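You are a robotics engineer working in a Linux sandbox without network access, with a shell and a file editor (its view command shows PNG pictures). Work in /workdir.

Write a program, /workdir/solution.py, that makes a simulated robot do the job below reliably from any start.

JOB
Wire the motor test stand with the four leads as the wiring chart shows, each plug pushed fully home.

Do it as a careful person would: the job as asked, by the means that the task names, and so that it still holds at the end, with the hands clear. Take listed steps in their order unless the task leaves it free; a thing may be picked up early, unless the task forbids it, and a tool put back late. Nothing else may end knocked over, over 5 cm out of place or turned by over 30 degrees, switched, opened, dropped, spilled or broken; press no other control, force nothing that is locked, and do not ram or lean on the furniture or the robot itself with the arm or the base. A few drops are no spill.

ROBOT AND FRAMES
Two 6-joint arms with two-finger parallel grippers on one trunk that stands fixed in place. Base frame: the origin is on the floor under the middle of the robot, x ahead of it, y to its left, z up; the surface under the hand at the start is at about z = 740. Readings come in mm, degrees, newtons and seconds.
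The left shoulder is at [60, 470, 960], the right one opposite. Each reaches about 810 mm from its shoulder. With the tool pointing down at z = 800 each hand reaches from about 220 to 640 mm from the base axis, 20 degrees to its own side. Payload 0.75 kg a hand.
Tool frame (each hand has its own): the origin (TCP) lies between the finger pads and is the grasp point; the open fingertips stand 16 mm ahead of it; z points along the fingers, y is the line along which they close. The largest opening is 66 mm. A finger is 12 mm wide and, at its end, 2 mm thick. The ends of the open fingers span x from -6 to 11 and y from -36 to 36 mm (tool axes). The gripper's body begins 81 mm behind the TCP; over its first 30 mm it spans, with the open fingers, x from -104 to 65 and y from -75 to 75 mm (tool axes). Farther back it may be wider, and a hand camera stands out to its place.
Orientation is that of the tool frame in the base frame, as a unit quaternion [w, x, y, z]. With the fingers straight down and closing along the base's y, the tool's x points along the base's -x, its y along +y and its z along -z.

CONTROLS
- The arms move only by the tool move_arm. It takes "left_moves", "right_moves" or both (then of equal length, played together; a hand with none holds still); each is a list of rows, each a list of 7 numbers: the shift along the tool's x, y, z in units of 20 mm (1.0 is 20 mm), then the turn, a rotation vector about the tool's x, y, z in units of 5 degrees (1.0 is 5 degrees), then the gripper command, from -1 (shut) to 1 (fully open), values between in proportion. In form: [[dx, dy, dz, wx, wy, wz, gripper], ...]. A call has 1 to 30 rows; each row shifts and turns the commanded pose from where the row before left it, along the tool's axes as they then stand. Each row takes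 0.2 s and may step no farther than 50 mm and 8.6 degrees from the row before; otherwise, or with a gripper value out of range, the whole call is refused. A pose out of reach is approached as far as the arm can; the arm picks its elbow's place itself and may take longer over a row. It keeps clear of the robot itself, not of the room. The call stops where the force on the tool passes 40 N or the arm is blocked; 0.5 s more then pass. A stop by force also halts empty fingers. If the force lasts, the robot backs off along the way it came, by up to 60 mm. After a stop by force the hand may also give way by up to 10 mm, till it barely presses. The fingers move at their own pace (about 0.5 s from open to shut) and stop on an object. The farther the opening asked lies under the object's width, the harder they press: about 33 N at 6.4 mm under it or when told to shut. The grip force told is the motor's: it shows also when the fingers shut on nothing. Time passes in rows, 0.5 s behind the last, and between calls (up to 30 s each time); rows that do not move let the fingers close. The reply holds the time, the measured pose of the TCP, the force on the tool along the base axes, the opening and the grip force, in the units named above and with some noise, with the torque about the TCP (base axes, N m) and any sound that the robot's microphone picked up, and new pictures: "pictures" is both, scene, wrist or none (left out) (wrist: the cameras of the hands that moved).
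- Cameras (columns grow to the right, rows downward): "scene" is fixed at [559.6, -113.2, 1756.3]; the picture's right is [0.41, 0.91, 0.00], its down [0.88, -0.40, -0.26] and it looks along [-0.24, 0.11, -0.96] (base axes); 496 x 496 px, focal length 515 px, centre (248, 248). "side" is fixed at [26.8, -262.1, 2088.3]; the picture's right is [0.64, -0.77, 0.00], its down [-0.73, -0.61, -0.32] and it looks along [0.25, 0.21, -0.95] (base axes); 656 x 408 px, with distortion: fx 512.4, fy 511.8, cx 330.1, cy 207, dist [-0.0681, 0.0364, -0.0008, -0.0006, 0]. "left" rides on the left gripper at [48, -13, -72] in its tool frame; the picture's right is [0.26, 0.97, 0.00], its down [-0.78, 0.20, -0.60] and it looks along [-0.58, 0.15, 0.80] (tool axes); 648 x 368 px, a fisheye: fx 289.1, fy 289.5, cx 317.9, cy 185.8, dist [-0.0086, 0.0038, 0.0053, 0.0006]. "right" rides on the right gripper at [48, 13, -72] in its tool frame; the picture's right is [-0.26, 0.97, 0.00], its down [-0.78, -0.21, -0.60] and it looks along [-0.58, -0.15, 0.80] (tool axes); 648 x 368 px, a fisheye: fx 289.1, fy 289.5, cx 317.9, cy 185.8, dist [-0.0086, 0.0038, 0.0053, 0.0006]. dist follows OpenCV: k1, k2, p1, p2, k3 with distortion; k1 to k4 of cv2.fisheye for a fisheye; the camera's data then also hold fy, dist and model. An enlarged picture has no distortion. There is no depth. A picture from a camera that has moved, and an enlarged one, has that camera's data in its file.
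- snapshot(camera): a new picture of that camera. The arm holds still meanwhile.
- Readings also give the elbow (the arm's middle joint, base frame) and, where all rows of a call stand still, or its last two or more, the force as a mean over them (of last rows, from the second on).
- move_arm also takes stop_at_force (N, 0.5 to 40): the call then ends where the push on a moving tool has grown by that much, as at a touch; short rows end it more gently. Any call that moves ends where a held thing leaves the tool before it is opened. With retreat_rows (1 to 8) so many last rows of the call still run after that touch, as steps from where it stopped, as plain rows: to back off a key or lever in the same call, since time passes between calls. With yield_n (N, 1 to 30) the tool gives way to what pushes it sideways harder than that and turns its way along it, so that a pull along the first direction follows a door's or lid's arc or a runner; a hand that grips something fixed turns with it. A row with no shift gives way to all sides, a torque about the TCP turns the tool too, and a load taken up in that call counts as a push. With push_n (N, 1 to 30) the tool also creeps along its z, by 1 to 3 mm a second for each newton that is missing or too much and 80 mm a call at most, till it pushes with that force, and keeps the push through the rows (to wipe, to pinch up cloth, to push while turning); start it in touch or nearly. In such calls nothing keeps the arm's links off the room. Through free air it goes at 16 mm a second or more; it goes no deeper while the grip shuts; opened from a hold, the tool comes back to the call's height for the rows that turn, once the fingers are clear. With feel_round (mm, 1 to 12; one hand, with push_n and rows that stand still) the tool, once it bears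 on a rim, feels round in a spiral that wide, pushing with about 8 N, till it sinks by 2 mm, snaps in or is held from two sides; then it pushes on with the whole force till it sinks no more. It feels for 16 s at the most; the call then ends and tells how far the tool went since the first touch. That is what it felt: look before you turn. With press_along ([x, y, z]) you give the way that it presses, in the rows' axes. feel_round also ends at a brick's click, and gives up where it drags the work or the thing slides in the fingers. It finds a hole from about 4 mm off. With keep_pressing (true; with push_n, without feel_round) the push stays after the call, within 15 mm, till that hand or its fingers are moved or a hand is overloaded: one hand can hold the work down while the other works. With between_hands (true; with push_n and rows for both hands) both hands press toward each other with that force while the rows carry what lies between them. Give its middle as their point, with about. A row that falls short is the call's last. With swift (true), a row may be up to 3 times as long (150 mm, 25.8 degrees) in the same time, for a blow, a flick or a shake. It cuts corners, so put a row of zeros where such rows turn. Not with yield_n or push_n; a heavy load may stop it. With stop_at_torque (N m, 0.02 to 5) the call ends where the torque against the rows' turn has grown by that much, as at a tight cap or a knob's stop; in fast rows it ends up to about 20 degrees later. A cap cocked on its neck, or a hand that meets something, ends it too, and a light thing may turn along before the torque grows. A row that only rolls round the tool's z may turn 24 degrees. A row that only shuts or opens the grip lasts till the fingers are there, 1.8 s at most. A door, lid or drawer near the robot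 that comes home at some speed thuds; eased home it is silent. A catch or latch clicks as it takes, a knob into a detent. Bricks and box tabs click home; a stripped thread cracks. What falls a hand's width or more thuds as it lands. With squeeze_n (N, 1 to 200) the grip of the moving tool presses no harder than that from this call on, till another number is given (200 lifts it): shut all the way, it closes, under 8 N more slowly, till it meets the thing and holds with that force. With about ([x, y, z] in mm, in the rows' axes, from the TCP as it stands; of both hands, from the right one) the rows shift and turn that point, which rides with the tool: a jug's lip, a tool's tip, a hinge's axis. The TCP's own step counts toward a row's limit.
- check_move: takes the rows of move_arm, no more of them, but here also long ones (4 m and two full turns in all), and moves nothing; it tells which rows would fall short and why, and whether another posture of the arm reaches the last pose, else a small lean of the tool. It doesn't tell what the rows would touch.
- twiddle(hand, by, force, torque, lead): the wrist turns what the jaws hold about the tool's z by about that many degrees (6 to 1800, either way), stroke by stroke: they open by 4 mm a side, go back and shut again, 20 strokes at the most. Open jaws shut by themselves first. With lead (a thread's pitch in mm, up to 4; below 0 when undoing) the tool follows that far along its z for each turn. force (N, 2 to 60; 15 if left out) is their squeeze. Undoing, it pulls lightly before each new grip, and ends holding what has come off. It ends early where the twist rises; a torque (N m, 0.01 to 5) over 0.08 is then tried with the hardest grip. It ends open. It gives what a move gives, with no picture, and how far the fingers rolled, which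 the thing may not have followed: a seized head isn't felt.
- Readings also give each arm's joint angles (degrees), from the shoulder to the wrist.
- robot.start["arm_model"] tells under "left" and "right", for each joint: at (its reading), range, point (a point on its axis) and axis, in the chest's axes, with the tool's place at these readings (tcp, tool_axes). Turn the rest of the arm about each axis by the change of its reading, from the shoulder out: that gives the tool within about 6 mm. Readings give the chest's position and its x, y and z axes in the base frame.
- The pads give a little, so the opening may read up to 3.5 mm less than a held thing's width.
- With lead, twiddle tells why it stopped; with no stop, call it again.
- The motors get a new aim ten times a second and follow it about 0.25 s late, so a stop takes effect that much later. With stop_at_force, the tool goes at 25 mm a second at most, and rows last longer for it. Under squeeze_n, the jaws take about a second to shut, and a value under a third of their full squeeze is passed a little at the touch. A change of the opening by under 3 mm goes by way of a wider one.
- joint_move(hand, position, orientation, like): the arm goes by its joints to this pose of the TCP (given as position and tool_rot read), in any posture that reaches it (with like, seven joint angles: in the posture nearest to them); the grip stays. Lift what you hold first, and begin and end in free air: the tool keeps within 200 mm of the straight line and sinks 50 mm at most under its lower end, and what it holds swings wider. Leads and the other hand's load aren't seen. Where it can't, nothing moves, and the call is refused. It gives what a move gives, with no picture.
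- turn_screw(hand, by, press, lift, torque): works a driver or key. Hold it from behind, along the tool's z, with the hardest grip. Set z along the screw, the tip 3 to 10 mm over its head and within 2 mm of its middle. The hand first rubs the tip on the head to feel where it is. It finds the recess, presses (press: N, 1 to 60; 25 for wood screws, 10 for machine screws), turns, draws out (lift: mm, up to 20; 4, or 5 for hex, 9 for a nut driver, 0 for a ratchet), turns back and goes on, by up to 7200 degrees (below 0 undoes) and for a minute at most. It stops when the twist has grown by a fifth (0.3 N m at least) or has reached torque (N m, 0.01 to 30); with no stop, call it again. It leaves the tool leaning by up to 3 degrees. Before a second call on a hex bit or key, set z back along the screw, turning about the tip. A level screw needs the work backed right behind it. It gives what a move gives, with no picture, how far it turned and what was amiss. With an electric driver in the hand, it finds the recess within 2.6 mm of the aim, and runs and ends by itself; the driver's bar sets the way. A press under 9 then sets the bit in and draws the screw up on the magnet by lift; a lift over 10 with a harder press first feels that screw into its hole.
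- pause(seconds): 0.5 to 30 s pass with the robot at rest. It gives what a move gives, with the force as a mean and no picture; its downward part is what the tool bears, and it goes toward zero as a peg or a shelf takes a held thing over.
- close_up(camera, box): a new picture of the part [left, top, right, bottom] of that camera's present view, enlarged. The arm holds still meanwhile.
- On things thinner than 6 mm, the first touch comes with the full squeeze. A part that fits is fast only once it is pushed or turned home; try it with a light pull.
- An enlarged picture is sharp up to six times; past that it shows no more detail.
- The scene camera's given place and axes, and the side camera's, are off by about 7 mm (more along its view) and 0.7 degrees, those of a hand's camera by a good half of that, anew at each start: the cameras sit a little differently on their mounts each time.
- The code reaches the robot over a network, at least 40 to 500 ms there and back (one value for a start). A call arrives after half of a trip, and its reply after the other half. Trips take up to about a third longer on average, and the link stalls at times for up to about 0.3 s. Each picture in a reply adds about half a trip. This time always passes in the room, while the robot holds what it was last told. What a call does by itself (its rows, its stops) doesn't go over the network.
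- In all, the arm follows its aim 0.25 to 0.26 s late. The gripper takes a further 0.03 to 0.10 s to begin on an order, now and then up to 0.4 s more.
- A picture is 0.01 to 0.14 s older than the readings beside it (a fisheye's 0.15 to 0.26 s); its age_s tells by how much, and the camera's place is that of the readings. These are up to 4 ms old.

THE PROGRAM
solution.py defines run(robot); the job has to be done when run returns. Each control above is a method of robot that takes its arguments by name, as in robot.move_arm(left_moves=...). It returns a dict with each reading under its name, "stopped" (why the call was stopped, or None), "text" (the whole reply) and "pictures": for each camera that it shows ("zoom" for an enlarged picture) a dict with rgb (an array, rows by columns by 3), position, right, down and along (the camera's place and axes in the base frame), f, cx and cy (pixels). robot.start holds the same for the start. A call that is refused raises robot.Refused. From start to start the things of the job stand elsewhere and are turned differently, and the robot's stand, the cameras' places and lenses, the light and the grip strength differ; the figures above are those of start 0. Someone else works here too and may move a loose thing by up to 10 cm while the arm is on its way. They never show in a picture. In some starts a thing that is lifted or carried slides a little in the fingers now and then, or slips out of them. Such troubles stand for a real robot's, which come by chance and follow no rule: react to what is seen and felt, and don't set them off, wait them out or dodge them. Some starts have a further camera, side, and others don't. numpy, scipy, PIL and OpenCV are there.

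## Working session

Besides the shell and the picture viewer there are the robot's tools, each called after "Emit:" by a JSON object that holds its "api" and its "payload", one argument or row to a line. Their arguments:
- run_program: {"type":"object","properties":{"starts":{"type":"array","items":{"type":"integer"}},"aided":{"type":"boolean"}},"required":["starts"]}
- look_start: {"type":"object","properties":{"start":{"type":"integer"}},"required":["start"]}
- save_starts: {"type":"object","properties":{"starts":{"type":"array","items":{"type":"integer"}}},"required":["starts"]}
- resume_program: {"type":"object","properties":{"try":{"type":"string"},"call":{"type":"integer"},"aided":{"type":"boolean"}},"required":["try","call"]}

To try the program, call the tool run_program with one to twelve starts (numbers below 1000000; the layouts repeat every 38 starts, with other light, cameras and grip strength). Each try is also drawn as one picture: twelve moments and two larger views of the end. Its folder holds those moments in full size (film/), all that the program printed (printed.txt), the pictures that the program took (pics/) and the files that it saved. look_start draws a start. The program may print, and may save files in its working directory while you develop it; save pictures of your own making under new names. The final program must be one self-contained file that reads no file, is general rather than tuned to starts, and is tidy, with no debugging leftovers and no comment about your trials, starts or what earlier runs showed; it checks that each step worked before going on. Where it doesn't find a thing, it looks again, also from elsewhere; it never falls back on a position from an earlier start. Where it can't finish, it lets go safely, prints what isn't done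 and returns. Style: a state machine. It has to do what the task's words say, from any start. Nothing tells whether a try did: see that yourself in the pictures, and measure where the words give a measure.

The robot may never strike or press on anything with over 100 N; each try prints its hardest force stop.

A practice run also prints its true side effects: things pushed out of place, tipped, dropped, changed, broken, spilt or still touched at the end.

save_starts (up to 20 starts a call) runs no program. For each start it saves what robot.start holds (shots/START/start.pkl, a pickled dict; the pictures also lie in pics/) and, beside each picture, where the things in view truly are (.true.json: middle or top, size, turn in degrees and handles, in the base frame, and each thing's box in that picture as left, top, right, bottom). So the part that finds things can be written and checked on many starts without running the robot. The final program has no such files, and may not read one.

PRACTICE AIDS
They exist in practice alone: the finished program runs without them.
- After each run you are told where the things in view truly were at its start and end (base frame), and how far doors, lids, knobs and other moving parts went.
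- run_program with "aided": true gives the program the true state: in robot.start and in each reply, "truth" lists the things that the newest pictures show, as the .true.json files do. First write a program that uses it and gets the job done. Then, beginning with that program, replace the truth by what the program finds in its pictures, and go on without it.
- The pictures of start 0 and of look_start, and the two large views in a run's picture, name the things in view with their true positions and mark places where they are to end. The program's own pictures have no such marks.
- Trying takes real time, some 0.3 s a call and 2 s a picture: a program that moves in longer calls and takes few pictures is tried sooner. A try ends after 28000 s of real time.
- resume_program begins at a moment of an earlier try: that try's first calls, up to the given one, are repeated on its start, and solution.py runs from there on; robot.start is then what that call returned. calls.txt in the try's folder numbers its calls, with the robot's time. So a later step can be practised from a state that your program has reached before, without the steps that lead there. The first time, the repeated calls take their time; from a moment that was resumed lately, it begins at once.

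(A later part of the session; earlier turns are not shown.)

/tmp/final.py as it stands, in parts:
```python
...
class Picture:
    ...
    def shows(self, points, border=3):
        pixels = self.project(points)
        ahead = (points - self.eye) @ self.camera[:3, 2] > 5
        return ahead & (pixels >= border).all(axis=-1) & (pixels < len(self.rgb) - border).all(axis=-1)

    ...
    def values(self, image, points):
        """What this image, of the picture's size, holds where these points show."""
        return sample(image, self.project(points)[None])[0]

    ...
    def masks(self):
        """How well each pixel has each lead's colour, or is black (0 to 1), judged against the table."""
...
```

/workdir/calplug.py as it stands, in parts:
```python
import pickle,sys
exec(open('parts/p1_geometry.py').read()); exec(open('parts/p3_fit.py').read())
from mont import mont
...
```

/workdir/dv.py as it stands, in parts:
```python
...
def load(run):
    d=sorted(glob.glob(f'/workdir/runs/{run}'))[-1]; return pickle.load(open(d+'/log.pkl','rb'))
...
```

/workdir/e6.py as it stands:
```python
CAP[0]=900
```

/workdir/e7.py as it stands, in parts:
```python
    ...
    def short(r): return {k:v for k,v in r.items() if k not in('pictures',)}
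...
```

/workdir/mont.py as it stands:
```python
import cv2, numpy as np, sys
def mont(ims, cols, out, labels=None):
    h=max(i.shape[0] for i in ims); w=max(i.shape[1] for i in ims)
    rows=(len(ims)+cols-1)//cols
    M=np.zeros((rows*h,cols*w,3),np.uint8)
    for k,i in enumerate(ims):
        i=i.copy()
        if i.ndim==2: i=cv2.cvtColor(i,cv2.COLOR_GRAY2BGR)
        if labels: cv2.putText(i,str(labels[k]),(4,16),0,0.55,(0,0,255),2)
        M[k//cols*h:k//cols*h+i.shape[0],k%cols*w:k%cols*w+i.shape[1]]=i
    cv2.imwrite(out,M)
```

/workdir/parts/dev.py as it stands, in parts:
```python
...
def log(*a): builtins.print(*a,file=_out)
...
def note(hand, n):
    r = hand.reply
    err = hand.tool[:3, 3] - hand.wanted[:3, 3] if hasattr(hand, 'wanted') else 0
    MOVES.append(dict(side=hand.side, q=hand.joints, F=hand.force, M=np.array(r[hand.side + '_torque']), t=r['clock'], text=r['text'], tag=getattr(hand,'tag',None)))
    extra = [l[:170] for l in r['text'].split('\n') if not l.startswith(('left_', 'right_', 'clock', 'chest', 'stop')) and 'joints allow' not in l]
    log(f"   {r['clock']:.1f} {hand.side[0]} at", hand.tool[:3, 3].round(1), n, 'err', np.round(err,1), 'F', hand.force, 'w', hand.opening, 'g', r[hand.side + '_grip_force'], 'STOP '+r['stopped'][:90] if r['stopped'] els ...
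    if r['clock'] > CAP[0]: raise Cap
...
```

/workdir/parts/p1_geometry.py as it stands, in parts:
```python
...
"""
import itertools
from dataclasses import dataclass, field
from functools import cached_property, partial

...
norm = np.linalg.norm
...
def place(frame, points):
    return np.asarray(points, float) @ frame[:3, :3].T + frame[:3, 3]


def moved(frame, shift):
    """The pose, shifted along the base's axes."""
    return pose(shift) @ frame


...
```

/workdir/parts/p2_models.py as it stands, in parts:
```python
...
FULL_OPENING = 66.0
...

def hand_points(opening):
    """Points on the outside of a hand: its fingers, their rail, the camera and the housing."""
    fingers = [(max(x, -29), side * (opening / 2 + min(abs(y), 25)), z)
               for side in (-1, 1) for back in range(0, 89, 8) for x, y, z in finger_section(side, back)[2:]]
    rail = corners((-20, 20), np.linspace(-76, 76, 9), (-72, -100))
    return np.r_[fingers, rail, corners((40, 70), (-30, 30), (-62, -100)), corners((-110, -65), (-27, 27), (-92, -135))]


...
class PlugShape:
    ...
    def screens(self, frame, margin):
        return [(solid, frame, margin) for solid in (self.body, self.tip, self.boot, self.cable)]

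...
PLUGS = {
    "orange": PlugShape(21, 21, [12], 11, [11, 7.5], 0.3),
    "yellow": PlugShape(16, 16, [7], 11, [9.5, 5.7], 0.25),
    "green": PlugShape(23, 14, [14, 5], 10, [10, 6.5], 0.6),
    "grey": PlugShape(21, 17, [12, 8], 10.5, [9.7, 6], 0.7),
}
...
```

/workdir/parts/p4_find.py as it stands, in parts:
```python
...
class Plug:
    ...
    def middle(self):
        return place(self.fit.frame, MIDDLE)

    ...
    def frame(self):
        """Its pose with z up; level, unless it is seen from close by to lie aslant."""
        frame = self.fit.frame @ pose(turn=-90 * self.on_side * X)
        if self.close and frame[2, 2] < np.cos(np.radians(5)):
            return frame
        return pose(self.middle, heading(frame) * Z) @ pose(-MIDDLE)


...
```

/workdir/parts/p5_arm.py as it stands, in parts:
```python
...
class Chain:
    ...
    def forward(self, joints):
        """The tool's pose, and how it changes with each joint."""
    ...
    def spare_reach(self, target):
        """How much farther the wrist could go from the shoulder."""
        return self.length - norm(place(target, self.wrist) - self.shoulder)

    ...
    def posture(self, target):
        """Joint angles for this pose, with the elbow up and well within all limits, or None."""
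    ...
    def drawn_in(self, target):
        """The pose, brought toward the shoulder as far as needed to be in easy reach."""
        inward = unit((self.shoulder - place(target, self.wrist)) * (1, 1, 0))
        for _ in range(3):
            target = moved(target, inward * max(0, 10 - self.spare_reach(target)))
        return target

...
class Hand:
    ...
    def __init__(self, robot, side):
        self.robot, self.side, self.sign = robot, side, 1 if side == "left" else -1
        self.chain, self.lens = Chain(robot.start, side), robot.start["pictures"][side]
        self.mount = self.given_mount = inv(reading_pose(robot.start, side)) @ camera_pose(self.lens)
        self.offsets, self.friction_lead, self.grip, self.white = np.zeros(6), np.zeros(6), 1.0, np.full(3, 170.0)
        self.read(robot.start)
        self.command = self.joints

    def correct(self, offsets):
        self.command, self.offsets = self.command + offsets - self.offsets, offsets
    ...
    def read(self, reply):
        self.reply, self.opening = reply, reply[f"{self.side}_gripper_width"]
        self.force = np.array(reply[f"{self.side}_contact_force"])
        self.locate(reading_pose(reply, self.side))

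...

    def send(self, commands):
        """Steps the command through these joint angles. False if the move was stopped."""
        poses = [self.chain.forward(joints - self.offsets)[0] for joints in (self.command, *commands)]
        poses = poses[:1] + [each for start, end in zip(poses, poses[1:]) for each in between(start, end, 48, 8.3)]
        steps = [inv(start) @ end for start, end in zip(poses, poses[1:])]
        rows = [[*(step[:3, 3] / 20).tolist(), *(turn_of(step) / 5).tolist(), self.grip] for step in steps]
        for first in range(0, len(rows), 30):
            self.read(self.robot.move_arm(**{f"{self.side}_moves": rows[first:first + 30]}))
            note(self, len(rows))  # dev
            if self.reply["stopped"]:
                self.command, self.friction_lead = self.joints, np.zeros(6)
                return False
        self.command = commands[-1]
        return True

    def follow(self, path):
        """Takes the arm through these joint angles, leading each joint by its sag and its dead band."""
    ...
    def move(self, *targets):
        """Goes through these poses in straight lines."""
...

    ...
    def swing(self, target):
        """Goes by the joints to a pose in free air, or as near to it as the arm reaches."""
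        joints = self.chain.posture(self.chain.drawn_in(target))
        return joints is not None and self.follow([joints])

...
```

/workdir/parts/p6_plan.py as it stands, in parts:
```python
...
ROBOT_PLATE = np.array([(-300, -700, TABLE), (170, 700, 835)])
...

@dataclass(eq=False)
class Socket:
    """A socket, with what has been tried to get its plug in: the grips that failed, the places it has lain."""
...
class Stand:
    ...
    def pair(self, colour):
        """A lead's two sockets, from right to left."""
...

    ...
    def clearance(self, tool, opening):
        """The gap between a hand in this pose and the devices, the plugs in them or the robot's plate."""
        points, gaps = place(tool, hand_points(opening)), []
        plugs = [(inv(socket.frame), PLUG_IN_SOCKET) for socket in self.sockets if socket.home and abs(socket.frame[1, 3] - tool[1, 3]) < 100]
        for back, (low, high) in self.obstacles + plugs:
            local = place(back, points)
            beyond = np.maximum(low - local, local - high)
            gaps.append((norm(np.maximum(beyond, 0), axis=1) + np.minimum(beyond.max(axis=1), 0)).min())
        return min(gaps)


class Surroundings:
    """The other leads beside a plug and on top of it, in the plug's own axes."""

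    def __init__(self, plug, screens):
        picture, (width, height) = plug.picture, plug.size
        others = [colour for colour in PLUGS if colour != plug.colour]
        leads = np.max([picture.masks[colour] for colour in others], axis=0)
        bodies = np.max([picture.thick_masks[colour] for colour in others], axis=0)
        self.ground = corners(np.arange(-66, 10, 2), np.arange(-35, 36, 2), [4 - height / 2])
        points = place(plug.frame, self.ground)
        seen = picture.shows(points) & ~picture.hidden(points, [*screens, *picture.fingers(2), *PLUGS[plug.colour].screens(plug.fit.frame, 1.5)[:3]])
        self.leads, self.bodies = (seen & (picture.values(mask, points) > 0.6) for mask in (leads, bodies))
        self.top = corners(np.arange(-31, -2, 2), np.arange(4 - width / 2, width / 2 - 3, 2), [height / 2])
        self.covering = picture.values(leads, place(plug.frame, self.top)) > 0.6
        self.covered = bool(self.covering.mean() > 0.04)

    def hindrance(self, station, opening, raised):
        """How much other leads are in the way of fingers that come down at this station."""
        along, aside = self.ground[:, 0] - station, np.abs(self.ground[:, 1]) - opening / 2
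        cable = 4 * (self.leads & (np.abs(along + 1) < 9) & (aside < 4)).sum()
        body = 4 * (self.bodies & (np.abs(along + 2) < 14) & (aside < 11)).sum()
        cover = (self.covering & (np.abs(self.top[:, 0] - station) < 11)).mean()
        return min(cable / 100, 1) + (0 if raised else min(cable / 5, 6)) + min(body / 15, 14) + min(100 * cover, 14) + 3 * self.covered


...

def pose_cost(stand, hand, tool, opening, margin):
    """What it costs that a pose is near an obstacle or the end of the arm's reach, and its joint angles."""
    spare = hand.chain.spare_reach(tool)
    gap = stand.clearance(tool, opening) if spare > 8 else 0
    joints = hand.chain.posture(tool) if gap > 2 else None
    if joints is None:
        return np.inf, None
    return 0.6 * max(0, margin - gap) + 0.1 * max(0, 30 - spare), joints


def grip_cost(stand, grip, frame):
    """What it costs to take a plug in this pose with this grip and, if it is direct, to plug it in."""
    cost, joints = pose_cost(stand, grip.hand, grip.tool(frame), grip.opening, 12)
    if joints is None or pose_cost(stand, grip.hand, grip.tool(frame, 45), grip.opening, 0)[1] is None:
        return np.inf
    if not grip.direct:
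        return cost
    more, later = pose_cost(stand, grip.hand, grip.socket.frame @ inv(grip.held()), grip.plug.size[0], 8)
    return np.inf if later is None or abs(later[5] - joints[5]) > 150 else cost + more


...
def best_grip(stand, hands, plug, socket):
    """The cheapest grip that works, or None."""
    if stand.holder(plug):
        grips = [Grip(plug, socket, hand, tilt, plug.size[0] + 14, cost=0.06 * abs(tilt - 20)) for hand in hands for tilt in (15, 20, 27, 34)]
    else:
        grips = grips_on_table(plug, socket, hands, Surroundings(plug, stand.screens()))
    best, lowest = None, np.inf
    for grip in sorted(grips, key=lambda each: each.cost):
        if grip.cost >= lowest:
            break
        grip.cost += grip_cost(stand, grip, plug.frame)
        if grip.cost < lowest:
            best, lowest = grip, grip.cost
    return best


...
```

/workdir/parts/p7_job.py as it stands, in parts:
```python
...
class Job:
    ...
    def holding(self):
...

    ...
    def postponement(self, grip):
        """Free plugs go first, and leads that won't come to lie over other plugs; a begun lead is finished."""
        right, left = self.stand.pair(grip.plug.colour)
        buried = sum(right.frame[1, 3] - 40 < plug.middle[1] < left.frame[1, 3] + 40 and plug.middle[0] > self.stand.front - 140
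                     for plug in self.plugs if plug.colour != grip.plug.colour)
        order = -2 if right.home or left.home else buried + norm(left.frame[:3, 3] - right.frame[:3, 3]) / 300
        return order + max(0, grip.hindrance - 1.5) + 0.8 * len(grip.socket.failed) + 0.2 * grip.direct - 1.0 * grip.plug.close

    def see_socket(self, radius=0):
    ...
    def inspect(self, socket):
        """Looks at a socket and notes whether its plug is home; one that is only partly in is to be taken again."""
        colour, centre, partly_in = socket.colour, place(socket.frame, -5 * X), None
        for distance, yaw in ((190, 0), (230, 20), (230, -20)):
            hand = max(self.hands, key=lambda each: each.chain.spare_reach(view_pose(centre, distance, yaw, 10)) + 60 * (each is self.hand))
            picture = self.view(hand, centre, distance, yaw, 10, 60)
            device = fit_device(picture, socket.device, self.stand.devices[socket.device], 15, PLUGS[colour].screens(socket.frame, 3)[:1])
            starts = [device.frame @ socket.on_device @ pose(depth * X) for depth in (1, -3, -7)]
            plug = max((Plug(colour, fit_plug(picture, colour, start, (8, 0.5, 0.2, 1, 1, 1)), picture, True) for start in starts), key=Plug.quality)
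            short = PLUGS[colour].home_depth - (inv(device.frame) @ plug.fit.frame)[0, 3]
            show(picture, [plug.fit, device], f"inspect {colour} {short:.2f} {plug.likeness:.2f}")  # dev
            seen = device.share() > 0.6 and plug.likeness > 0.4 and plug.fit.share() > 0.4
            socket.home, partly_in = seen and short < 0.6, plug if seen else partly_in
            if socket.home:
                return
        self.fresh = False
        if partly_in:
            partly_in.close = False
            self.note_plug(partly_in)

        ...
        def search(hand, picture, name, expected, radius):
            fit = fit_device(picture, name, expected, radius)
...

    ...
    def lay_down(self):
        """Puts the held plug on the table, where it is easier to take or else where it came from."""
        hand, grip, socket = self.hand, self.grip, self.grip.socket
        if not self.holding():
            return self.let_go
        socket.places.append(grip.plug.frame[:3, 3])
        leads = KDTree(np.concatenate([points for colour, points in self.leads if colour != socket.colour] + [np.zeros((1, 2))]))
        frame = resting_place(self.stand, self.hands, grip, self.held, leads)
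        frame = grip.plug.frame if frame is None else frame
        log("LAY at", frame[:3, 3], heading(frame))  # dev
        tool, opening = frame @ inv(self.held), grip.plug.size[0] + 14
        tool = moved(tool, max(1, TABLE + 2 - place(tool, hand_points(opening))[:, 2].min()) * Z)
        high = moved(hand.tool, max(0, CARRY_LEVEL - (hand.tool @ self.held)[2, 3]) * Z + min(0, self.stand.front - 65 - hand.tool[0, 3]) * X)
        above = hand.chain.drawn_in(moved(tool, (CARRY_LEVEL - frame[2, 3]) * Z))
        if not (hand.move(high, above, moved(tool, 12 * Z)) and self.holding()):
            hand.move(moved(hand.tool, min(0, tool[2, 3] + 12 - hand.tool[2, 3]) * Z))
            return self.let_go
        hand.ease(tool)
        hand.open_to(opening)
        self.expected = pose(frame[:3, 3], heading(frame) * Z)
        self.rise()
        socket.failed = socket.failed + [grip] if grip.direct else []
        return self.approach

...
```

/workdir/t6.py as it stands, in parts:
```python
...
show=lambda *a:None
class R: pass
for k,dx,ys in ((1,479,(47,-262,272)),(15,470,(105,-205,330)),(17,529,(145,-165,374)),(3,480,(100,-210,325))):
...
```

```bash
cd /workdir; grep -v "^   [0-9]" runs/023_start15/log.txt | cut -c1-700; python - <<'E'
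import pickle,re,collections
G=pickle.load(open('/workdir/runs/023_start15/guard.pkl','rb'))
c=collections.Counter(re.sub(r'[-\d.]+','#',t)[:110] for *_,t in G)
for k,v in c.most_common(8): print(v,k)
print(G[3][3][:900])
E
```

```text
CHECK0 {'stopped': None, 'text': 'every row is in reach', 'every row is in reach': ''}
cmd [[  -0.97   -0.     -0.23  308.18]
 [  -0.      1.     -0.    371.11]
 [   0.23   -0.     -0.97 1068.83]
 [   0.      0.      0.      1.  ]] [ 0.41 -0.    0.11 -0.21  0.36  0.09]
CHECK1 {'stopped': None, 'text': "right hand would fall short: row 15, 16, 17, 18, 19, 20, 21, 22, 23, 24, 25, 26, 27 (row 15: the arm would meet the robot's body; short by 4.0 mm and 0.0 degrees; no clear posture reaches the last pose from here)", 'right hand would fall short': "row 15, 16, 17, 18, 19, 20, 21, 22, 23, 24, 25, 26, 27 (row 15: the arm would meet the robot's body; short by 4.0 mm and 0.0 degrees; no clear posture reaches the last pose from here)"}
rows  cmd [ 42.65   0.07 108.99  -0.42  72.16  62.37] q [ 42.4   -0.74 108.81  -0.14  72.55  61.63] lead [ 0.25  0.81  0.18 -0.28 -0.4   0.75] [ 0.17  0.46  0.33 -0.03 -0.03  0.1 ]
joint t 224.3 q [ 42.5    0.29 109.03  -0.35  72.31  62.04] lead [ 0.15 -0.22 -0.04 -0.07 -0.15  0.33] clock: 224.3
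left_position: [310.4, 242.1, 960.9]
left_tool_rot: [-0.006, -0.169, 0.985, 0.013]
left 0.1
right_joint angles: [18.4, -9.6, 0.0, 100.2, 4.7, 101.5, 18.9]
right_elbow: [68.0, -467.0, 1266.2]
chest position: [0.0, 0.0, 960.1]
chest axes: [[1.0, 0.0, 0.0], [0.0, 1.0, 0.0], [0.0, 0.0, 1.0]]
still q [ 42.53   0.33 109.14  -0.42  72.24  62.09] lead [ 0.12 -0.26 -0.15  0.   -0.09  0.28]
before 228.1 [ 19.13  -8.34 100.43   4.   101.29  19.76]
after 229.3 [ 19.12  -8.37 100.31   4.09 101.79  19.55]
rows  cmd [48.37 20.56 80.35 -4.94 69.23 29.55] q [48.45 21.13 81.17 -4.77 69.66 29.3 ] lead [-0.07 -0.57 -0.81 -0.17 -0.43  0.26] [ 0.24  0.66 -0.33 -0.03 -0.03  0.1 ]
joint t 237.6 q [48.39 20.81 81.56 -4.49 69.37 29.29] lead [-0.02 -0.25 -1.21 -0.45 -0.14  0.26] clock: 237.6
left_position: [392.4, 117.7, 958.0]
left_tool_rot: [0.08, 0.176, 0.981, -0.016]
left_c ht_joint angles: [18.4, -9.6, 0.0, 100.2, 4.7, 101.5, 18.9]
right_elbow: [68.0, -467.0, 1266.2]
chest position: [0.0, 0.0, 960.1]
chest axes: [[1.0, -0.0001, 0.0], [0.0001, 1.0, 0.0], [0.0, 0.0, 1.0]]
still q [48.38 21.   81.28 -4.64 69.28 29.32] lead [-0.01 -0.44 -0.93 -0.3  -0.05  0.23]
before 241.9 [ 19.    -8.13  98.53   3.69 101.51  19.55]
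after 243.1 [ 18.91  -8.32  98.62   3.9  101.89  19.5 ]
42 right hand would fall short: row #, #, #, #, #, #, #, #, # (row #: the arm would meet the robot's body; short 
39 left hand would fall short: row #, #, #, #, #, #, #, #, # (row #: the arm would meet the robot's body; short b
35 right hand would fall short: row #, #, #, #, #, #, #, #, #, # (row #: the arm would meet the robot's body; sho
34 left hand would fall short: row #, #, #, #, #, #, #, # (row #: the arm would meet the robot's body; short by #
27 left hand would fall short: row #, #, #, #, #, #, #, #, #, # (row #: the arm would meet the robot's body; shor
26 right hand would fall short: row #, #, #, #, #, #, #, # (row #: the arm would meet the robot's body; short by 
24 right hand would fall short: row #, #, #, #, #, #, #, #, #, #, #, # (row #: the arm would meet the robot's bod
21 left hand would fall short: row #, #, #, #, #, #, #, #, #, #, # (row #: the arm would meet the robot's body; s
left hand would fall short: row 13, 14, 15, 16, 17, 18, 19, 20, 21, 22, 23, 24, 25, 26, 27 (row 13: the arm would meet the robot's body; short by 10.0 mm and 0.0 degrees; no clear posture reaches the last pose from here)
```

```bash
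cd /workdir; cat > t9.py <<'E'
exec(open('dv.py').read()); import re
G=pickle.load(open('runs/023_start15/guard.pkl','rb')); D=[]
for side,T,op,t in G:
    m=re.search(r"\(row (\d+): the arm would meet the robot's body; short by ([\d.]+) mm and ([\d.]+)",t)
    if not m or int(m[1])<8: print(t[:100]) ; continue
    D.append((side,moved(T,(-10*(int(m[1])-7)+float(m[2]))*X),op))
def gap(points,box):
    low,high=box; b=np.maximum(low-points,points-high); return (norm(np.maximum(b,0),axis=1)+np.minimum(b.max(axis=1),0))
if __name__=='__main__':
    rows=[]
    for side,T,op in D:
        P=hand_points(op); g=gap(place(T,P),ROBOT_PLATE); k=g.argmin()
        rows.append((g[k],op,abs(T[1,3]),T[0,3],T[2,3],*P[k],place(T,P)[k,2], *(T[:3,:3].T@(-X))))
    R=np.array(rows); print(len(R),np.percentile(R[:,0],[0,5,25,50,75,95,100]))
    for op in (17,35,66): print(op,np.percentile(R[R[:,1]==op,0],[0,5,25,50,75,95,100]))
    for lo in range(60,480,70): s=(R[:,2]>lo)&(R[:,2]<lo+70); print('y',lo,np.percentile(R[s,0],[0,25,50,75,100]))
    print(R[np.argsort(R[:,0])][::14].round(1))
E
python t9.py
```

```text
right hand would fall short: row 15, 16, 17, 18, 19, 20, 21, 22, 23, 24, 25, 26, 27 (row 15: joint 6
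left hand would fall short: row 6, 14, 15, 16, 17, 18, 19, 20, 21, 22, 23, 24, 25, 26, 27 (row 6: th
right hand would fall short: row 7, 8, 9, 10, 11, 12, 13, 14, 15, 16, 17, 18, 19, 20, 21, 22, 23, 24
left hand would fall short: row 7, 8, 9, 10, 11, 12, 13, 14, 15, 16, 17, 18, 19, 20, 21, 22, 23, 24,
right hand would fall short: row 7, 8, 9, 10, 11, 12, 13, 14, 15, 16, 17, 18, 19, 20, 21, 22, 23, 24
left hand would fall short: row 12, 13, 14, 15, 16, 17, 18, 19, 20, 21, 22, 23, 24, 25, 26, 27 (row 
left hand would fall short: row 7, 8, 9, 15, 16, 17, 18, 19, 20, 21, 22, 23, 24, 25, 26, 27 (row 7: 
right hand would fall short: row 7, 8, 9, 10, 11, 12, 13, 14, 15, 16, 17, 18, 19, 20, 21, 22, 23, 24
left hand would fall short: row 12, 13, 14, 15, 16, 17, 18, 19, 20, 21, 22, 23, 24, 25, 26, 27 (row 
left hand would fall short: row 7, 8, 9, 10, 11, 12, 13, 14, 15, 16, 17, 18, 19, 20, 21, 22, 23, 24,
left hand would fall short: row 16, 17, 18, 19, 20, 21, 22, 23, 24, 25, 26, 27 (row 16: joint 6 at i
401 [-24.82 -14.47  -3.4    2.36   9.51  21.41  34.92]
17 [-20.05 -15.22  -5.39   3.06  18.36  25.56  34.92]
35 [-21.22 -14.24  -2.38   2.51  13.18  17.    19.22]
66 [-24.82 -12.12  -1.98   2.14   4.94   8.57  12.44]
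y 60 [-24.82  -5.11   1.66   6.69  23.12]
y 130 [-21.22  -3.52   1.35   6.49  26.89]
y 200 [-19.47  -6.68   2.17   9.51  26.3 ]
y 270 [-16.36  -2.63   2.49   7.82  26.56]
y 340 [-20.05  -3.     2.74  14.3   26.31]
y 410 [-16.73   0.23   5.69  14.94  34.92]
[[ -24.8   66.    70.5  255.   757.    70.    30.  -100.   806.8    0.8    0.4   -0.4]
 [ -15.7   35.   389.8  234.   757.    70.    30.   -62.   811.2    0.9    0.4   -0.1]
 [ -13.7   35.   225.7  271.   757.    70.    30.  -100.   807.4    0.8    0.2   -0.5]
 [ -11.8   66.   276.8  215.   765.    70.   -30.   -62.   822.5    1.     0.3    0. ]
 [ -10.    17.   117.5  229.   765.    70.   -30.   -62.   803.2    1.     0.     0. ]
 [  -7.2   17.   322.   231.   757.    70.    30.   -62.   821.7    0.8    0.7    0.1]
 [  -5.3   17.   434.4  241.   765.    70.    30.   -62.   825.7    0.8    0.6   -0.1]
 [  -3.9   35.   159.8  216.   800.    70.   -30.   -62.   831.1    0.9    0.3   -0.3]
 [  -1.9   66.   158.5  215.   800.    70.    30.   -62.   833.1    0.9   -0.2   -0.3]
 [  -0.9   35.   275.3  280.   757.    20.    76.  -100.   801.7    0.4    0.8   -0.4]
 [  -0.3   35.   372.8  281.   757.  -110.    27.   -92.   828.4   -0.5    0.8   -0.4]
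 [   0.2   66.   478.5  249.   765.   -20.   -76.   -72.   832.5   -0.3   -1.    -0. ]
 [   1.2   35.   273.6  250.   757.    20.    76.   -72.   822.8    0.5    0.9   -0. ]
 [   1.7   17.   246.8  239.   765.    20.   -76.   -72.   836.7    0.3   -1.     0.1]
 [   2.2   17.   228.5  247.   757.    20.   -76.   -72.   827.5    0.3   -1.     0.1]
 [   2.7   17.   387.9  220.   765.    70.   -30.   -62.   810.2    0.6   -0.7    0.3]
 [   3.6   35.    76.2  248.   800.   -20.    76.   -72.   838.6   -0.6    0.8   -0.2]
 [   4.    17.   409.1  234.   800.    70.   -30.   -62.   820.3    0.5   -0.9    0. ]
 [   4.9   66.   463.5  214.   800.   -19.4   52.7  -24.   835.2   -0.     0.9    0.4]
 [   5.8   66.   428.9  213.   765.    14.1   56.3  -32.   819.3    0.4    0.8    0.4]
 [   7.    66.   439.6  225.   765.    20.    76.   -72.   842.     0.4    0.9    0.3]
 [   8.3   66.   126.8  230.   800.    70.    30.   -62.   843.3    0.9    0.4   -0.2]
 [  11.1   66.   449.3  211.   800.    14.1   56.3  -32.   833.7    1.     0.3    0. ]
 [  13.2   35.   301.9  212.   765.   -22.3  -40.8  -32.   812.9   -0.5   -0.7    0.4]
 [  15.5   35.   427.3  225.   765.   -20.   -76.   -72.   850.5   -0.1   -1.     0.2]
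 [  16.1   17.   384.   245.   800.   -20.   -76.   -72.   851.1    0.    -1.    -0.2]
 [  17.9   17.   358.8  232.   800.  -110.    27.   -92.   852.9   -0.5    0.9   -0. ]
 [  20.8   17.   412.8  230.   800.    20.    76.   -72.   855.8    0.     1.     0.1]
 [  24.8   17.   397.   212.   800.     5.    10.1   16.   790.9    0.5    0.7    0.5]]
```

```bash
cd /workdir; cat > t10.py <<'E'
__name__='x'
import io,contextlib
with contextlib.redirect_stdout(io.StringIO()): exec(open('t9.py').read())
R=np.array([T[:3,:3] for _,T,_ in D]); P=np.array([T[:3,3] for _,T,_ in D]); S=np.array([1 if s=='left' else -1 for s,_,_ in D])
def model(v,K,soft=0):
    c=v[:4*K].reshape(K,4); top=v[-1]
    C=np.concatenate([c,c*(1,-1,1,1)])
    W=np.einsum('nij,kj->nki',R,C[:,:3])+P[:,None]
    b=np.stack([W[...,0]-170,W[...,2]-top],-1); g=norm(np.maximum(b,0),axis=-1)+np.minimum(b.max(-1),0)-C[:,3]
    return g.min(1) if not soft else -soft*np.log(np.exp(-g/soft).sum(1))
rng=np.random.default_rng(0)
for K in (3,4,5,6):
    best=None
    for it in range(14):
        v=np.r_[np.c_[rng.uniform(-80,50,K),rng.uniform(0,50,K),rng.uniform(-110,0,K),rng.uniform(20,40,K)].ravel(),835]
        for soft in (6,2,0): v=least_squares(lambda v:np.r_[model(v,K,soft),(v[-1]-835)*.3],v,loss='soft_l1',max_nfev=50).x
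        e=model(v,K); c=np.abs(e).mean()
        if best is None or c<best[0]: best=(c,v,e)
    print(K,round(best[0],2),np.percentile(best[2],[0,1,5,50,95,99,100]),best[1][-1]); print(best[1][:-1].reshape(-1,4).round(1))
E
time python t10.py
```

```text
3 2.88 [-10.6   -9.57  -6.02   0.04   6.95  14.5   24.43] 825.5252969159833
[[ 59.4  14.2 -78.4   8.7]
 [ -0.6  31.8 -35.4  34.7]
 [ -4.2  36.8 -85.2  46. ]]
4 2.26 [-10.14  -8.39  -4.93   0.03   5.79  15.94  28.9 ] 827.5778988880911
[[ -4.   43.9 -88.4  39.6]
 [ 20.   53.  -48.5  13.4]
 [ 60.   14.  -80.1   7.7]
 [ -1.8  29.8 -28.4  31.8]]
5 1.98 [-10.16  -8.53  -4.85   0.03   4.57   9.06  20.35] 828.7632978689358
[[ 19.6  52.5 -48.5  13.8]
 [ -1.1  30.4 -25.9  30.1]
 [ 60.5  14.5 -80.7   6.9]
 [  0.4  52.3 -88.2  31.1]
 [-42.6   7.2 -95.1  53.1]]
6 1.73 [-10.16  -8.2   -4.84  -0.01   3.31   7.15  20.31] 829.0057365221595
[[  60.6   14.5  -80.8    6.8]
 [ -81.8  -13.4 -108.5   27.3]
 [  24.6   56.9  -49.9    8. ]
 [   3.2   30.4   10.1   12.2]
 [  -0.8   50.4  -88.6   32.9]
 [  -3.    31.8  -39.7   34.6]]/workdir/t10.py:10: RuntimeWarning: overflow encountered in exp
  return g.min(1) if not soft else -soft*np.log(np.exp(-g/soft).sum(1))

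real	0m48.498s
user	1m10.045s
sys	0m0.052s
```

```bash
cd /workdir; cat > t11.py <<'E'
__name__='x'
import io,contextlib
with contextlib.redirect_stdout(io.StringIO()): exec(open('t9.py').read())
P=hand_points(66); rows=[]
for side,T,op in D:
    g=gap(place(T,P),ROBOT_PLATE); k=g.argmin(); d=T[:3,:3].T@(-X); rows.append((g[k],op,np.degrees(np.arctan2(abs(d[1]),d[0])),np.degrees(np.arcsin(T[0,2])),T[2,3]))
R=np.array(rows)
for op in (17,35,66): print(op,np.percentile(R[R[:,1]==op,0],[0,5,25,50,75,95,100]))
for lo in range(0,150,15): s=(R[:,2]>lo)&(R[:,2]<lo+15)&(R[:,4]<770); s.any() and print('dir',lo,s.sum(),np.percentile(R[s,0],[0,25,50,75,100]))
for lo in range(-40,40,10): s=(R[:,3]>lo)&(R[:,3]<lo+10)&(R[:,4]<770)&(R[:,2]>55); s.any() and print('lean',lo,s.sum(),np.percentile(R[s,0],[0,25,50,75,100]), 'x', np.percentile([D[i][1][0,3] for i in np.where(s)[0]],[0,50,100]))
E
python t11.py; grep -h " g [0-9]\.[0-9] " runs/02[12]*/log.txt | awk '{for(i=1;i<=NF;i++) if($i=="w") w=$(i+1); if (w>12 && w<23.3) print}' | cut -c1-160 | awk 'NR<=25'
```

```text
17 [-20.05 -15.22  -5.39   1.87   4.08   8.03  11.9 ]
35 [-21.22 -14.24  -2.38   1.84   3.76   7.76  14.88]
66 [-24.82 -12.12  -1.98   2.14   4.94   8.57  12.44]
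dir 0 35 [-18.81 -12.26  -9.76  -3.69   4.82]
dir 15 45 [-24.82 -15.73 -10.63  -4.2   11.46]
dir 30 25 [-18.58 -12.22  -8.01  -4.66  11.07]
dir 45 37 [-3.24 -0.66  0.1   2.24  9.5 ]
dir 60 23 [-0.86  0.48  2.43  5.63  8.1 ]
dir 75 30 [-6.7   1.95  3.63  3.88  6.16]
dir 90 24 [-0.93  1.7   2.85  4.37  5.43]
dir 105 26 [-5.72  1.24  2.64  3.49  4.27]
dir 120 19 [-6.41  0.54  2.59  3.32  4.07]
dir 135 1 [-5.19 -5.19 -5.19 -5.19 -5.19]
lean -40 12 [0.07 1.97 2.9  3.19 5.43] x [207. 210. 213.]
lean -30 18 [1.84 3.07 3.65 4.69 5.77] x [211. 213. 217.]
lean -20 25 [0.03 3.6  4.07 5.65 8.12] x [216. 222. 229.]
lean -10 30 [-6.41  0.04  0.89  3.35  9.5 ] x [228. 235. 259.]
lean 0 21 [-6.7   1.07  2.57  2.98  4.2 ] x [240. 255. 265.]
lean 10 8 [-1.52  0.34  0.87  2.45  3.7 ] x [263.  270.5 278. ]
lean 20 17 [-2.95 -0.27  0.85  1.95  3.49] x [278. 281. 295.]
lean 30 6 [-5.72 -0.53  0.32  1.41  3.16] x [288. 291. 295.]
   544.5 l at [221.9 186.4 759.8] 1 err [11.8 67.3 -4.9] F [ 5.2  0.3 -0.2] w 23.1 g 0.1  
   689.6 l at [219.6 218.8 805. ] 1 err [-7.7 15.4  3. ] F [0.4 1.3 2.8] w 22.8 g 0.1  
   691.0 l at [220.  211.8 775.1] 2 err [3.4 4.  2.2] F [ 0.9 -1.   3.4] w 22.8 g 0.0  
   693.2 l at [215.1 209.  764.6] 6 err [2.7 1.8 4.9] F [ 1.1  1.9 15. ] w 23.2 g 1.1  
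   842.5 l at [214.  122.3 806. ] 1 err [-12.5   6.5   8.3] F [-1.3  2.6  3.4] w 17.1 g 0.0  
   843.9 l at [206.  113.2 776.6] 2 err [-4.1  0.1  5.4] F [ 0.2 -0.5  4.1] w 17.1 g 0.1  
   846.1 l at [198.6 111.7 759.3] 6 err [-4.8  2.7 -0.3] F [-0.4  0.4  4.3] w 17.1 g 0.2  
   847.9 l at [198.8 111.  758.9] 4 err [-4.6  2.1 -0.8] F [-5.   6.3  8.1] w 16.7 g 0.1  
   220.5 r at [ 463.5 -259.   815.9] 4 err [ 0.3 -3.9 -2.8] F [-0.3 -0.7 -5.7] w 21.2 g 0.0  
   554.6 l at [437.8 212.1 802. ] 1 err [-1.3 -1.2  1.2] F [-1.7  0.   3. ] w 23.0 g 0.1  
   555.9 l at [437.1 213.  769.4] 2 err [1.1 1.3 0.3] F [-0.1  1.   3.4] w 23.0 g 0.1  
```

```bash
cd /workdir; python - <<'E'
def sub(f,a,b):
    s=open(f).read(); assert s.count(a)==1,(f,a,s.count(a)); open(f,'w').write(s.replace(a,b))
f='parts/p2_models.py'
sub(f,'[11, 7.5], 0.3)','[11, 7.5], 0.4)'); sub(f,'[9.5, 5.7], 0.25)','[9.5, 5.7], 0.35)'); sub(f,'[9.7, 6], 0.7)','[9.7, 6], 0.65)')
f='parts/p5_arm.py'
sub(f,'''        self.command = self.joints

    def correct''','''        self.command, self.command_known = self.joints, True

    def correct''')
sub(f,'''    def send(self, commands):
        """Steps the command through these joint angles. False if the move was stopped."""
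        poses = [self.chain.forward(joints - self.offsets)[0] for joints in (self.command, *commands)]
''','''    def as_read(self, joints):
        """The tool's pose at these joint angles, as the robot reckons it."""
        return self.chain.forward(joints - self.offsets)[0]

    def send(self, commands):
        """Steps the command through these joint angles. False if the move was stopped or fell short."""
        poses = [self.as_read(joints) for joints in (self.command, *commands)]
''')
sub(f,'''            if self.reply["stopped"]:
                self.command, self.friction_lead = self.joints, np.zeros(6)
                return False
        self.command = commands[-1]
        return True
''','''            if self.reply["stopped"] or "out of reach" in self.reply["text"]:
                self.command, self.command_known, self.friction_lead = self.joints, False, np.zeros(6)
                return False
        self.command = commands[-1]
        return True

    def restate_command(self):
        """Rows are steps from the last command; after a move that ended early, this makes it known again."""
        tool, like = self.as_read(self.command), np.insert(self.command - self.offsets, 2, 0)
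        orientation = np.roll(Rotation.from_matrix(tool[:3, :3]).as_quat(), 1)
        with contextlib.suppress(self.robot.Refused):
            self.read(self.robot.joint_move(hand=self.side, position=tool[:3, 3].tolist(), orientation=orientation.tolist(), like=like.tolist()))
            self.command_known = not self.reply["stopped"]
            note(self, "restated")  # dev
''')
sub(f,'''        joints = self.chain.posture(self.chain.drawn_in(target))
        return joints is not None and self.follow([joints])''','''        if not self.command_known:
            self.restate_command()
        joints = self.chain.posture(self.chain.drawn_in(target))
        return joints is not None and self.follow([joints])''')
sub('parts/p1_geometry.py','import itertools\n','import contextlib\nimport itertools\n')
f='parts/p6_plan.py'
sub(f,'''@dataclass(eq=False)
class Socket:''','''def gap_to(box, points):
    """How near any of the points comes to a box (its two corners); below 0 inside it."""
    beyond = np.maximum(box[0] - points, points - box[1])
    return (norm(np.maximum(beyond, 0), axis=1) + np.minimum(beyond.max(axis=1), 0)).min()


@dataclass(eq=False)
class Socket:''')
sub(f,'''        points, gaps = place(tool, hand_points(opening)), []
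''','''        points = place(tool, hand_points(opening))
''')
sub(f,'''        for back, (low, high) in self.obstacles + plugs:
            local = place(back, points)
            beyond = np.maximum(low - local, local - high)
            gaps.append((norm(np.maximum(beyond, 0), axis=1) + np.minimum(beyond.max(axis=1), 0)).min())
        return min(gaps)
''','''        return min(gap_to(box, place(back, points)) for back, box in self.obstacles + plugs)
''')
sub(f,'''    """The other leads beside a plug and on top of it, in the plug's own axes."""

    def __init__(self, plug, screens):
        picture, (width, height) = plug.picture, plug.size
''','''    """The other leads beside a plug, on top of it and hanging over it, in the plug's own axes."""

    def __init__(self, plug, stand):
        picture, (width, height), screens = plug.picture, plug.size, stand.screens()
''')
sub(f,'''        self.covered = bool(self.covering.mean() > 0.04)
''','''        self.covered = bool(self.covering.mean() > 0.04)
        plugged = [picture.masks[colour] for colour in others if any(socket.home for socket in stand.pair(colour))]
        self.hanging = np.zeros(len(points), bool)
        for mask, up in itertools.product(plugged, (14, 22, 30)):
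            self.hanging |= picture.shows(points + up * Z) & (picture.values(mask, points + up * Z) > 0.6)
''')
sub(f,'''        cable = 4 * (self.leads & (np.abs(along + 1) < 9) & (aside < 4)).sum()
        body = 4 * (self.bodies & (np.abs(along + 2) < 14) & (aside < 11)).sum()
        cover = (self.covering & (np.abs(self.top[:, 0] - station) < 11)).mean()
        return min(cable / 100, 1) + (0 if raised else min(cable / 5, 6)) + min(body / 15, 14) + min(100 * cover, 14) + 3 * self.covered
''','''        under_tips, beside = (np.abs(along + 1) < 9) & (aside < 4), (np.abs(along + 2) < 14) & (aside < 11)
        cable, hanging, body = (4 * (each & under_tips).sum() for each in (self.leads, self.hanging, self.bodies))
        cover = (self.covering & (np.abs(self.top[:, 0] - station) < 11)).mean()
        return (min(cable / 100, 1) + (0 if raised else min(cable / 5, 6)) + min(hanging / 20, 12)
                + min(body / 5, 14) + (self.bodies & beside).sum() / 15 + min(100 * cover, 14) + 3 * self.covered)
''')
sub(f,'''def pose_cost(stand, hand, tool, opening, margin):
    """What it costs that a pose is near an obstacle or the end of the arm's reach, and its joint angles."""
    spare = hand.chain.spare_reach(tool)
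    gap = stand.clearance(tool, opening) if spare > 8 else 0
    joints = hand.chain.posture(tool) if gap > 2 else None
    if joints is None:
        return np.inf, None
    return 0.6 * max(0, margin - gap) + 0.1 * max(0, 30 - spare), joints
''','''def pose_cost(stand, hand, tool, opening, margin):
    """What it costs that a pose is near an obstacle or the end of the arm's reach, and its joint angles.

    The robot keeps a hand off its plate by its own reckoning, and as if the fingers were wide open.
    """
    spare = hand.chain.spare_reach(tool)
    gap = stand.clearance(tool, opening) if spare > 8 else 0
    joints = hand.chain.posture(tool) if gap > 2 else None
    off_plate = 0 if joints is None else gap_to(ROBOT_PLATE, place(hand.as_read(joints), hand_points(FULL_OPENING)))
    if off_plate < 4:
        return np.inf, None
    return 0.6 * max(0, margin - min(gap, off_plate - 2)) + 0.1 * max(0, 30 - spare), joints
''')
sub(f,'''    if not grip.direct:
        return cost
''','''    cost *= 1 + len(grip.socket.failed)
    if not grip.direct:
        return cost
''')
sub(f,'Surroundings(plug, stand.screens())','Surroundings(plug, stand)')
sub('parts/p2_models.py','''def hand_points(opening):
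    """Points on the outside''','''@lru_cache(maxsize=64)
def hand_points(opening):
    """Points on the outside''')
sub('parts/p1_geometry.py','cached_property, partial','cached_property, lru_cache, partial')
f='parts/p7_job.py'
sub(f,'''        buried = sum(right.frame[1, 3] - 40 < plug.middle[1] < left.frame[1, 3] + 40 and plug.middle[0] > self.stand.front - 140
                     for plug in self.plugs if plug.colour != grip.plug.colour)
        order = -2 if right.home or left.home else buried + norm(left.frame[:3, 3] - right.frame[:3, 3]) / 300
        return order + max(0, grip.hindrance - 1.5) + 0.8 * len(grip.socket.failed) + 0.2 * grip.direct - 1.0 * grip.plug.close
''','''        span = left.frame[1, 3] - right.frame[1, 3]
        buried = sum(-40 < plug.middle[1] - right.frame[1, 3] < span + 40 and plug.middle[0] > self.stand.front - 100 - span / 4
                     for plug in self.plugs if plug.colour != grip.plug.colour)
        order = -2 if right.home or left.home else 2 * buried + span / 150
        return order + np.clip(grip.hindrance - 1.5, 0, 3.5) + 0.8 * len(grip.socket.failed) + 0.2 * grip.direct - 1.0 * grip.plug.close
''')
sub(f,'''        if not (hand.move(high, above, moved(tool, 12 * Z)) and self.holding()):
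            hand.move(moved(hand.tool, min(0, tool[2, 3] + 12 - hand.tool[2, 3]) * Z))
            return self.let_go
''','''        if not (hand.move(high, above, moved(tool, 12 * Z)) and self.holding()):
            if self.holding():
                hand.move(moved(hand.tool, min(0, tool[2, 3] + 12 - hand.tool[2, 3]) * Z))
            return self.let_go
''')
sub(f,'seen and short < 0.6,','seen and short < 0.5,')
E
sed -i 's/class R: pass/class R: Refused=KeyError/' t6.py; python t6.py 2>&1 | cut -c1-150 | sed -n 1,18p; echo 'CAP[0]=1300' > e6.py; ./mk.sh e6.py
```

```text
  plan orange [404.   8. 750.] -> servo t0f0 right direct st -17 op 29 dep 6.8 roll 0 tilt 20 yaw 0 hind 0.0 cost 0.5 post 3.3 
  plan orange [ 404. -386.  750.] -> motor t0f0 right direct st -17 op 35 dep 6.8 roll 0 tilt 20 yaw 0 hind 0.0 cost 0.0 post 3.3 
  PLAN grey [356. 256. 748.] -> jog b t0f0 left direct st -17 op 35 dep 4.8 roll 0 tilt 20 yaw 0 hind 0.0 cost 0.0 post 3.1 
  plan grey [453. -85. 748.] -> servo t0f0 left direct st -26 op 29 dep -0.1 roll 14 tilt 34 yaw 0 hind 0.0 cost 8.2 post 3.1 
  plan yellow [202. 134. 748.] -> servo t0f0 left SHIFT st -42 op 17 dep 1.6 roll 34 tilt 0 yaw 0 hind 0.0 cost 16.8 post 5.9 
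  plan yellow [ 326. -346.  748.] -> motor t0f0 right direct st -13 op 24 dep 4.3 roll 0 tilt 20 yaw 0 hind 0.0 cost 0.9 post 6.1 
  plan green [425. 136. 747.] -> servo t0f0 left direct st -17 op 37 dep 3.3 roll 0 tilt 20 yaw 0 hind 0.0 cost 0.1 post 8.9 
  plan green [ 286. -461.  747.] -> motor t0f0 right direct st -17 op 37 dep 3.3 roll 0 tilt 20 yaw 0 hind 0.0 cost 0.0 post 8.9 
1 approach 0.9017589092254639
  PLAN orange [450. 137. 750.] -> servo t0f0 left SHIFT st -42 op 17 dep 5.6 roll -26 tilt 0 yaw 0 hind 0.0 cost 13.0 post 1.1 
  plan orange [ 437. -259.  750.] -> motor t0f0 right direct st -17 op 29 dep 1.6 roll 21 tilt 15 yaw 0 hind 0.0 cost 4.6 post 1.3 
  plan grey [360. 444. 748.] -> jog b t0f0 left direct st -17 op 35 dep 4.8 roll 0 tilt 20 yaw 0 hind 0.0 cost 0.0 post 1.1 
  plan grey [364.  89. 748.] -> servo t0f0 left direct st -17 op 35 dep 4.8 roll 0 tilt 20 yaw 0 hind 0.0 cost 0.0 post 1.1 
  plan yellow [198. 120. 748.] -> servo t0f0 left SHIFT st -42 op 17 dep 1.6 roll 34 tilt 0 yaw 0 hind 6.6 cost 25.7 post 7.4 
  plan yellow [ 306. -364.  748.] -> motor t0f0 right direct st -17 op 30 dep 4.3 roll 0 tilt 20 yaw 0 hind 0.0 cost 0.0 post 4.1 
  plan green [192. 388. 747.] -> servo t0f0 none
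  plan green [ 226. -226.  747.] -> motor t0f0 right direct st -17 op 31 dep 0.0 roll -14 tilt 10 yaw 0 hind 0.0 cost 7.2 post 8.9 
15 survey 1.3808577060699463
```

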